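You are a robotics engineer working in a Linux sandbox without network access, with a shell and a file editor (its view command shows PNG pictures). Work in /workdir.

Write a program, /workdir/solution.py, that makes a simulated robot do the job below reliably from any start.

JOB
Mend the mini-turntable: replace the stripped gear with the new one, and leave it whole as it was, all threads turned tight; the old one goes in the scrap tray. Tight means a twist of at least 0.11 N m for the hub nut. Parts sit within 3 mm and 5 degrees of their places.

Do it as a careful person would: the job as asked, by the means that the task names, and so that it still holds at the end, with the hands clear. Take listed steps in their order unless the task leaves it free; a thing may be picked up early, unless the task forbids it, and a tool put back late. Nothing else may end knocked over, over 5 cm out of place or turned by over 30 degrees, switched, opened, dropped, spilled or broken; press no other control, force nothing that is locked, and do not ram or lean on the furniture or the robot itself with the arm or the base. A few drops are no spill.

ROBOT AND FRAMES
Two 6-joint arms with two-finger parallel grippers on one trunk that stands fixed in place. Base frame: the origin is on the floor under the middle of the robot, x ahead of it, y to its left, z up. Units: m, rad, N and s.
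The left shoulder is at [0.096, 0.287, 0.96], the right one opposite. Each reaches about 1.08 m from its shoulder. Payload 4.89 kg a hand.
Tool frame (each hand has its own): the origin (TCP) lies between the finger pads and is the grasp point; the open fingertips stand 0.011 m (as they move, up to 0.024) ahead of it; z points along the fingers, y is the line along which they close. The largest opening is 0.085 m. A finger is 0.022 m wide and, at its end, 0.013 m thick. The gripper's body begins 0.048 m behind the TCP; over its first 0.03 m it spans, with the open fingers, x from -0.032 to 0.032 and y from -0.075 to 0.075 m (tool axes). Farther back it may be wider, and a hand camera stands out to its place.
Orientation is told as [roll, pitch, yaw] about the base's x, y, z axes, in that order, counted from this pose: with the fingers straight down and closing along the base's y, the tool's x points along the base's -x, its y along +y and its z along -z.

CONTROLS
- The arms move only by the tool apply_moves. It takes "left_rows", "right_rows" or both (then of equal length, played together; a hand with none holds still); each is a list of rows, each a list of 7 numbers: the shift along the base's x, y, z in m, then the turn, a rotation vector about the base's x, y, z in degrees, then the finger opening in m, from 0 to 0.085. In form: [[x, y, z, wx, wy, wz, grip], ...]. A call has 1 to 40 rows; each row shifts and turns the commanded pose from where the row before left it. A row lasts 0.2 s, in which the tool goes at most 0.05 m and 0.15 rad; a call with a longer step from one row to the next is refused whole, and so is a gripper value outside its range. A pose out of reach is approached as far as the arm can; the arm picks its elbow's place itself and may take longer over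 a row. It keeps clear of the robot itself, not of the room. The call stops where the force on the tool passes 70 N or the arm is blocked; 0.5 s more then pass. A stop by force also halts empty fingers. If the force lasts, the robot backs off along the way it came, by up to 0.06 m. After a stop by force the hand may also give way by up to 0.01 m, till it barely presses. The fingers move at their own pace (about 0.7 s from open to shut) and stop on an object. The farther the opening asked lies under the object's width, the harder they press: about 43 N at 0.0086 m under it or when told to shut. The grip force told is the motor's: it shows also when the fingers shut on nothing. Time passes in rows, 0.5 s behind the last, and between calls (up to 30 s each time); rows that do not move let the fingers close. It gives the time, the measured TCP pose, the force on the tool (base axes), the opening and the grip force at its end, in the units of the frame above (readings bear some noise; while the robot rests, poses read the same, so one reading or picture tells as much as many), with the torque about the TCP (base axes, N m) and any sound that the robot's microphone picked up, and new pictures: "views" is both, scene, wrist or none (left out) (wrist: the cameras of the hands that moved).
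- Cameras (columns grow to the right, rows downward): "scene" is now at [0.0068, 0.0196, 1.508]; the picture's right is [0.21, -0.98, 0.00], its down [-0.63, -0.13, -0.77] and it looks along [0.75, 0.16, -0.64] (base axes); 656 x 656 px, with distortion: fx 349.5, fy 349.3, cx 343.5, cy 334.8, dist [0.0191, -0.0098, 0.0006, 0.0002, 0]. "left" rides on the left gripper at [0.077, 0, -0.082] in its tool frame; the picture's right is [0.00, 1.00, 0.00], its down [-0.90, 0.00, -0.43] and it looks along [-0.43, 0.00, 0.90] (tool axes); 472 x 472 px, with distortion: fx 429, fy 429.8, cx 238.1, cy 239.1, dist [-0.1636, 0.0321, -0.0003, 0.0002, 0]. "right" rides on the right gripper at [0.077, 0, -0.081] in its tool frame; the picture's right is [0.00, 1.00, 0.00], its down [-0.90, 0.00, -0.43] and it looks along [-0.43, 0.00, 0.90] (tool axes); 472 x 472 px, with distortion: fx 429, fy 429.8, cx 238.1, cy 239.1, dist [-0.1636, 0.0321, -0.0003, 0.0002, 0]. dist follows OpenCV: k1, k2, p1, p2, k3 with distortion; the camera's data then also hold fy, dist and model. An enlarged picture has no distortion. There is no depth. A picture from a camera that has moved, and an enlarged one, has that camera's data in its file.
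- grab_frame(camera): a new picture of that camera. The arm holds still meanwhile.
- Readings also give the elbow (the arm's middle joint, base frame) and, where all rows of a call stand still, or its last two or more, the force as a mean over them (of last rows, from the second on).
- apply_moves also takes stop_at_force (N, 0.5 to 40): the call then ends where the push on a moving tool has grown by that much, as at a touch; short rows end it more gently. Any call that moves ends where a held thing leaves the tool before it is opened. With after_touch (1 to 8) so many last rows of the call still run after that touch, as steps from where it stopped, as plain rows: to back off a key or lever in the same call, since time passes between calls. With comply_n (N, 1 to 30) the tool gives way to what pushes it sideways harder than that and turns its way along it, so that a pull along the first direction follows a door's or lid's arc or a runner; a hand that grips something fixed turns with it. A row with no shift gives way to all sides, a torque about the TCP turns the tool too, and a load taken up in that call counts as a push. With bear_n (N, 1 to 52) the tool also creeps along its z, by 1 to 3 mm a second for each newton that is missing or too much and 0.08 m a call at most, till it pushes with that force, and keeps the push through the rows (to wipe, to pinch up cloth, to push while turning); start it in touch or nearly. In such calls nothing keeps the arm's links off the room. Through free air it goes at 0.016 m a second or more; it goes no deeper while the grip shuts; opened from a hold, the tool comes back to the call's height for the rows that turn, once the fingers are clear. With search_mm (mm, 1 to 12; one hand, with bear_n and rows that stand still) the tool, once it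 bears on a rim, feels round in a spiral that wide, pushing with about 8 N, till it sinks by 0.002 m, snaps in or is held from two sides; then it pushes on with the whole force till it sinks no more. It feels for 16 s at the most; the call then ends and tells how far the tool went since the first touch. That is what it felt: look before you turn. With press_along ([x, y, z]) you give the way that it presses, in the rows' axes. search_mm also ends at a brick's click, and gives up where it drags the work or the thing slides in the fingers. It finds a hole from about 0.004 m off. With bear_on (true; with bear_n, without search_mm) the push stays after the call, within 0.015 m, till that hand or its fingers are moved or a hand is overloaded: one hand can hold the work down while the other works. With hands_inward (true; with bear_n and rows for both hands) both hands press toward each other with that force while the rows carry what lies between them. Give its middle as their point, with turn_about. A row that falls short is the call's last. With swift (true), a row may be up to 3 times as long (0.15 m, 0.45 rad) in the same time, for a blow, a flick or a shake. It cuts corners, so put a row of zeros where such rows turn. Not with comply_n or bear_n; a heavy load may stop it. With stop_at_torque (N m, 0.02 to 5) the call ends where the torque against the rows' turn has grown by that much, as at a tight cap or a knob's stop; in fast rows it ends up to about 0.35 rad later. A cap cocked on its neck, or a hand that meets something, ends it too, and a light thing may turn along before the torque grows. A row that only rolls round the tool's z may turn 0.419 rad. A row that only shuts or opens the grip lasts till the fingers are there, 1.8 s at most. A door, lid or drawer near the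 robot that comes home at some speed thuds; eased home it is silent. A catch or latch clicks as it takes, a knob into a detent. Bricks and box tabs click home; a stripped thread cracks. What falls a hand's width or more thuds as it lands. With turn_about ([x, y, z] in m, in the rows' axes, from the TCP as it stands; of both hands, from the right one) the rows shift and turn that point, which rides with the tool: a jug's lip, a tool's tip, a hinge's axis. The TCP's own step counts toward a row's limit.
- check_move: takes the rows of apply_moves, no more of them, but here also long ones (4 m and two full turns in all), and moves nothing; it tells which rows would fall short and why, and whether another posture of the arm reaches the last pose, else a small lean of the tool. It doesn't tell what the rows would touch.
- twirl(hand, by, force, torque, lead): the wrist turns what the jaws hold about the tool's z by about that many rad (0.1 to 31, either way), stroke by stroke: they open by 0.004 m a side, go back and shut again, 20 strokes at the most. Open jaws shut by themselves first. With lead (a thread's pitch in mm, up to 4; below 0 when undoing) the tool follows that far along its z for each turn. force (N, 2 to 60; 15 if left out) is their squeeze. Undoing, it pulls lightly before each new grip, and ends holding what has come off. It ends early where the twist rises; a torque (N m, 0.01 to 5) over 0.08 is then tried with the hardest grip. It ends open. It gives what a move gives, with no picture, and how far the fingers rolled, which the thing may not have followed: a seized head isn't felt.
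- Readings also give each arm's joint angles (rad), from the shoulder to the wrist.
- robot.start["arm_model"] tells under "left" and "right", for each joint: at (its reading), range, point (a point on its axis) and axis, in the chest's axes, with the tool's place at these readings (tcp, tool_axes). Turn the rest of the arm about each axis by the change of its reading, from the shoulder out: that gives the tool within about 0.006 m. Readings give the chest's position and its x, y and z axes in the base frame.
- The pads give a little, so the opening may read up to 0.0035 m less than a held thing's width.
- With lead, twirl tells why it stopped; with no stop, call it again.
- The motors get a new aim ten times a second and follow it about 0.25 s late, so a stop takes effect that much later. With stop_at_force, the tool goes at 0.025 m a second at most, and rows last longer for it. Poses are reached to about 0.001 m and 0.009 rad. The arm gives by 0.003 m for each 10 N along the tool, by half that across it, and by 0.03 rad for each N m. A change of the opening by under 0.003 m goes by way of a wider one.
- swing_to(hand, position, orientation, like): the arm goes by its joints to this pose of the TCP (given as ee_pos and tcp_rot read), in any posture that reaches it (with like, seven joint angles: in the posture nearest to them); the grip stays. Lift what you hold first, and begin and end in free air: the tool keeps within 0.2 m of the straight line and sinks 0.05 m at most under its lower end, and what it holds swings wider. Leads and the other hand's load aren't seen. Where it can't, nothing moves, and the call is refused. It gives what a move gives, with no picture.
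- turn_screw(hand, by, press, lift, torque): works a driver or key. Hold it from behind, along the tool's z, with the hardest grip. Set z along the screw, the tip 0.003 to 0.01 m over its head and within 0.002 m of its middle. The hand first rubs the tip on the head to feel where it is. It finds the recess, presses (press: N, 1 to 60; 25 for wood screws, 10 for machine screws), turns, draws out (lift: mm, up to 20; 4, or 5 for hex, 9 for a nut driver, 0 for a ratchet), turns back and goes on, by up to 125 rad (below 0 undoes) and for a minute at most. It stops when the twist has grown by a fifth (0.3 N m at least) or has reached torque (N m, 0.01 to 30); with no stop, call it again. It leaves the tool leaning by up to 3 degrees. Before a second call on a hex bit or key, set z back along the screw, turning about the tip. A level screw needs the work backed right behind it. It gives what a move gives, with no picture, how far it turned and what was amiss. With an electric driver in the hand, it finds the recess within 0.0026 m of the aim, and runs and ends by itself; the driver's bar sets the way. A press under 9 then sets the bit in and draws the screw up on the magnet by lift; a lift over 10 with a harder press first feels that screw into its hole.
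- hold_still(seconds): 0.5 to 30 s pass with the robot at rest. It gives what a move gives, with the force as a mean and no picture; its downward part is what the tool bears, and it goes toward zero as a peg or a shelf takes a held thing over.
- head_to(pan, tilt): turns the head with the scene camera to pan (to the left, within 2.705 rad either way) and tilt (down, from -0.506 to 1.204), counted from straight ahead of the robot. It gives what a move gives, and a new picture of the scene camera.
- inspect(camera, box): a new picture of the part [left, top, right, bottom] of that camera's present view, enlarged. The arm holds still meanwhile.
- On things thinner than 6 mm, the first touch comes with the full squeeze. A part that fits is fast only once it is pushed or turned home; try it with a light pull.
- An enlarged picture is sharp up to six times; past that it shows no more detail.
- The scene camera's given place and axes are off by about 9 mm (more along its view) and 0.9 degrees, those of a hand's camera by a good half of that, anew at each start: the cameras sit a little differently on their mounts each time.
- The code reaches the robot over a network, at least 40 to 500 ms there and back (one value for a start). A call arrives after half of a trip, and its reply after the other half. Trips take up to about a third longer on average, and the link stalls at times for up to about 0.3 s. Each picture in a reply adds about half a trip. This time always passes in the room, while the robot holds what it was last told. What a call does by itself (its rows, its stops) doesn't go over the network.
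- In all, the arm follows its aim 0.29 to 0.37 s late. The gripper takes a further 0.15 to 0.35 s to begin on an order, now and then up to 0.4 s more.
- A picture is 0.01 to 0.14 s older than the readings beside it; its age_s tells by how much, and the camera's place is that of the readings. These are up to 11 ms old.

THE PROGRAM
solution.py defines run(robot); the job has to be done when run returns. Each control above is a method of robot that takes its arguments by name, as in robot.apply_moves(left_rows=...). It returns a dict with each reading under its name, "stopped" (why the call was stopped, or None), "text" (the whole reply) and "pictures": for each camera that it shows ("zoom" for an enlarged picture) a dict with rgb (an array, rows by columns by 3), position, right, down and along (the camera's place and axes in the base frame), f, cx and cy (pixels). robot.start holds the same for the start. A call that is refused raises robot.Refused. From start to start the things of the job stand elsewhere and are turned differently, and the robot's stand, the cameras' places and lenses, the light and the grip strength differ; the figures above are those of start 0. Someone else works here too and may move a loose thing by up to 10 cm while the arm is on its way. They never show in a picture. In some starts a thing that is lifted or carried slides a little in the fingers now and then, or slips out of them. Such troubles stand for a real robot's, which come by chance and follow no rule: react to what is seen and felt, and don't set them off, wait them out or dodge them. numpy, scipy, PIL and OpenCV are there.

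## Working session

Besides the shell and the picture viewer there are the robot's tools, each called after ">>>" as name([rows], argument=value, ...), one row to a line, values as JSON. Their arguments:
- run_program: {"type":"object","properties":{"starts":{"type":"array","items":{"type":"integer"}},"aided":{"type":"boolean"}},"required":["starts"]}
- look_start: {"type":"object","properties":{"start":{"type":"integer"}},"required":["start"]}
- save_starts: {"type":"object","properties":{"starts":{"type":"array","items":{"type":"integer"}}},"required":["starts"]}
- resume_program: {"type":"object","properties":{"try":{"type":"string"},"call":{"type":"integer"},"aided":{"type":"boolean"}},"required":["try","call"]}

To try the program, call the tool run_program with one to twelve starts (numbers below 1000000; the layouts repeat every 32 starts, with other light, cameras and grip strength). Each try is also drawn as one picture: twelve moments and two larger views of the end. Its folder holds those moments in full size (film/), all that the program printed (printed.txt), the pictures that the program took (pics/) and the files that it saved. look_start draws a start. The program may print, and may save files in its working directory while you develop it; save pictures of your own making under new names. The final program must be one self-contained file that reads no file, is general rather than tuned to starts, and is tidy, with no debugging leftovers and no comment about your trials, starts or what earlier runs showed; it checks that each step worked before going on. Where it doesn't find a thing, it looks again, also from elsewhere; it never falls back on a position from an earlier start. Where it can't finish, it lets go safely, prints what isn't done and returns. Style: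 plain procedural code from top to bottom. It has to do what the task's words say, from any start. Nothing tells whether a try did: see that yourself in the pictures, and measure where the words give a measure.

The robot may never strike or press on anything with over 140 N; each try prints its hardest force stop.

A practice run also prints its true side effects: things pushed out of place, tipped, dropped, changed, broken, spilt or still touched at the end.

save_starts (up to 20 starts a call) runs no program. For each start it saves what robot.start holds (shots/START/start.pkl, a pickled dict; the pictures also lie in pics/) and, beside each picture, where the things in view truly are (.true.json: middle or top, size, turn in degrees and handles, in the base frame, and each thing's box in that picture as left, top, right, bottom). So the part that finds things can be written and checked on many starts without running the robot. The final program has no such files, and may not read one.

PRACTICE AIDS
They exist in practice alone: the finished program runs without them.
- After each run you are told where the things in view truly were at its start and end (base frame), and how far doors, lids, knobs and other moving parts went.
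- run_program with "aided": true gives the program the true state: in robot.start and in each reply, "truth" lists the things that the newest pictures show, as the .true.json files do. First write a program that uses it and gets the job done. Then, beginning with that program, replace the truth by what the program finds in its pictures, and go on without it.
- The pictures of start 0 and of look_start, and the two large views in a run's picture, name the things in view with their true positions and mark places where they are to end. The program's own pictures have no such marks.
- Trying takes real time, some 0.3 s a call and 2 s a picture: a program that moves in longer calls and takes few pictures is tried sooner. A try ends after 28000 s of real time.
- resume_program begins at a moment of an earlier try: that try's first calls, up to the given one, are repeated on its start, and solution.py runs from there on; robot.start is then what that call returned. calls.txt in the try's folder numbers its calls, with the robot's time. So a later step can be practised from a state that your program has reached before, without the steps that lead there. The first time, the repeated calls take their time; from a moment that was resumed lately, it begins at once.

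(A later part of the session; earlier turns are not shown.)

View /workdir/m_inner.png

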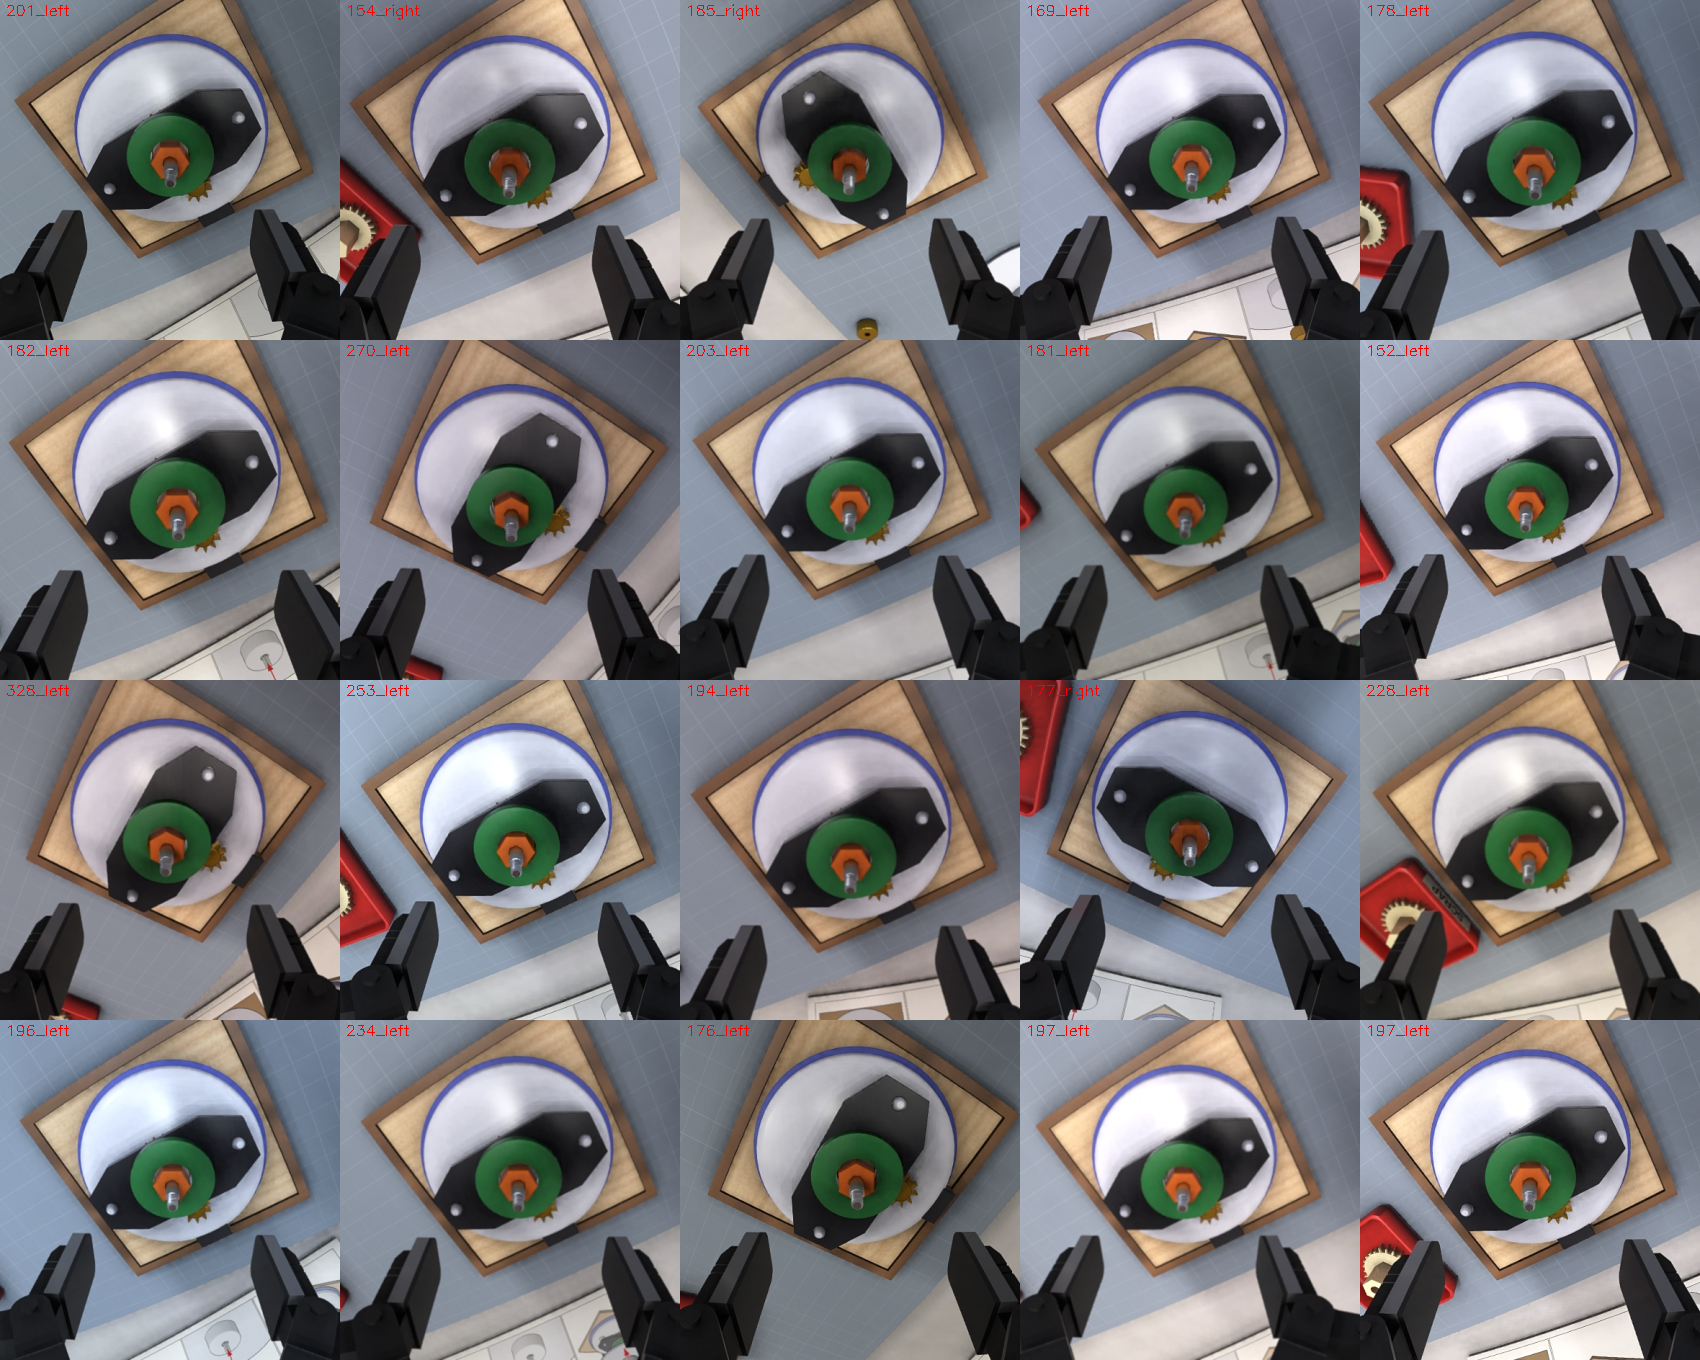

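View /workdir/m_end.png

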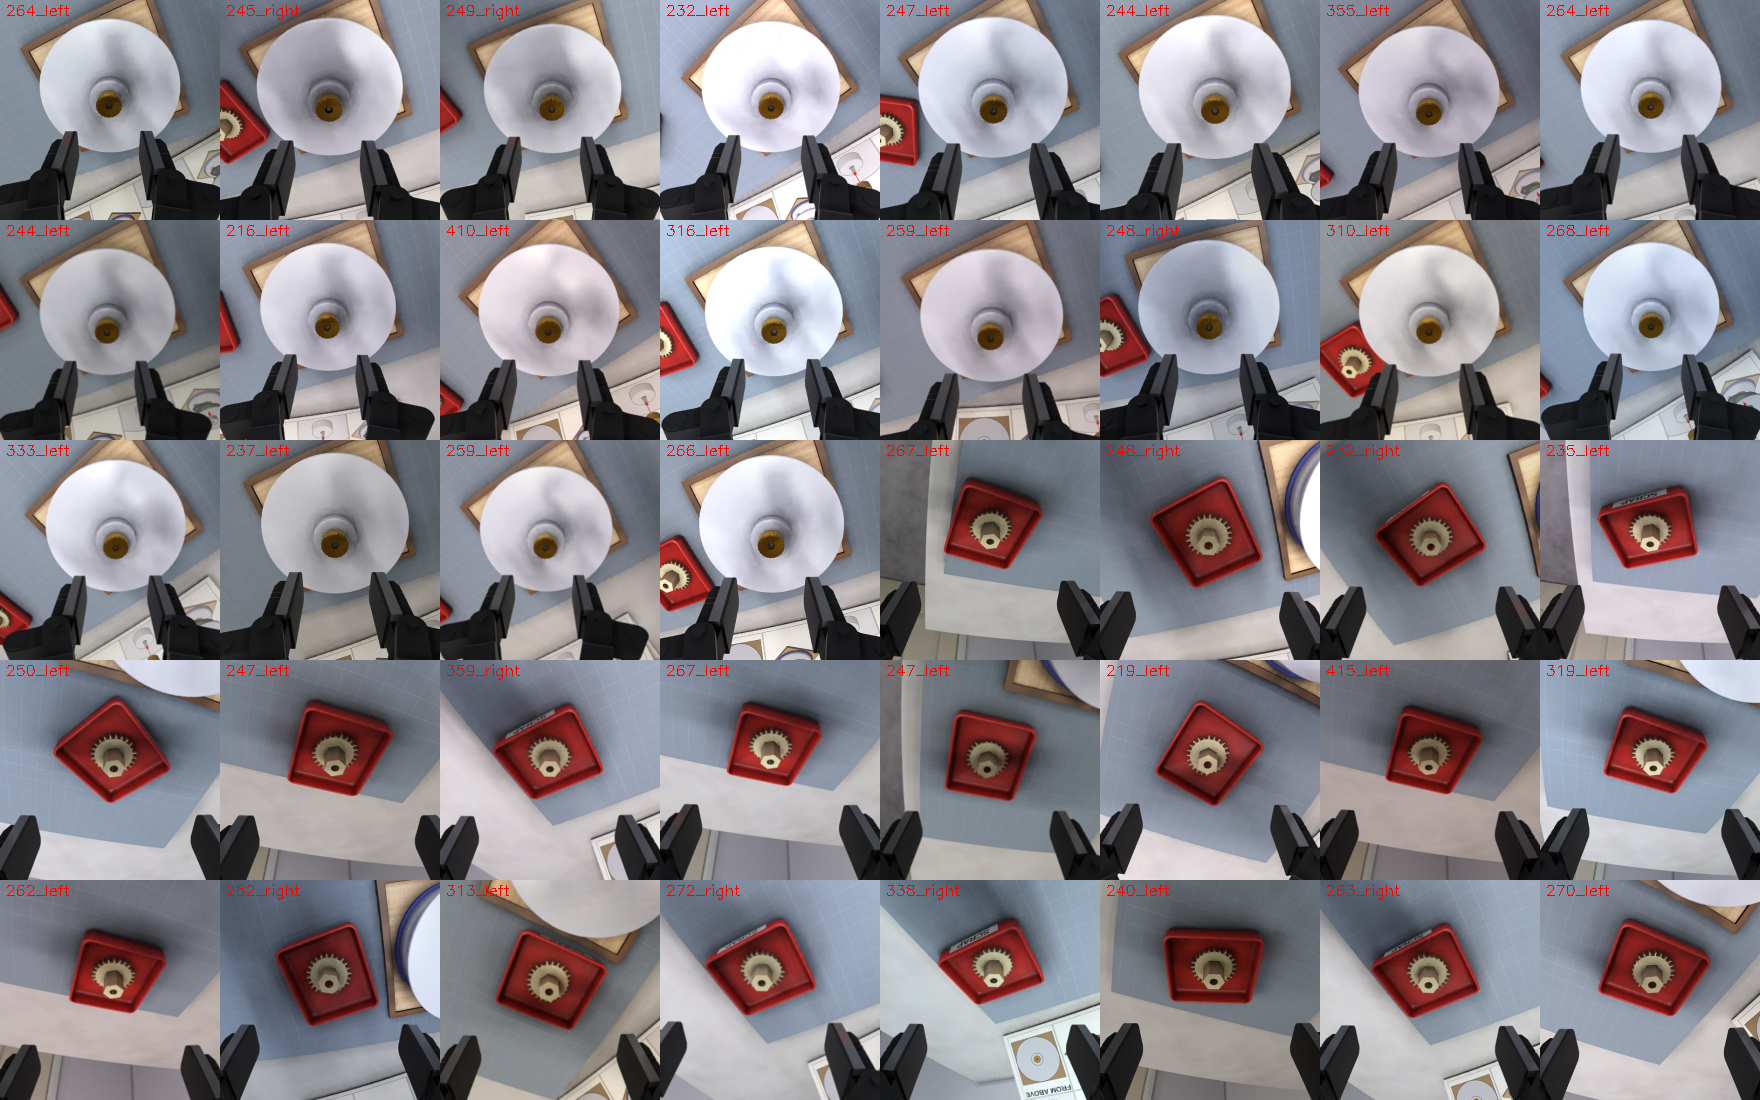

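```bash
cd /workdir; for k in "slipped out" "has slid" "did not get hold" "met something" "not where it was expected" "Stopped" "Done:"; do echo "$k: $(cat runs/04[567]_start*/printed.txt | grep -c "$k") times in $(grep -l "$k" runs/04[567]_start*/printed.txt | wc -l) tries"; done; cmp solution.py solution_v045.py && echo "solution.py is the tested file"
```

```text
slipped out: 20 times in 11 tries
has slid: 7 times in 5 tries
did not get hold: 5 times in 4 tries
met something: 1 times in 1 tries
not where it was expected: 2 times in 2 tries
Stopped: 0 times in 0 tries
Done:: 32 times in 32 tries
solution.py is the tested file
```

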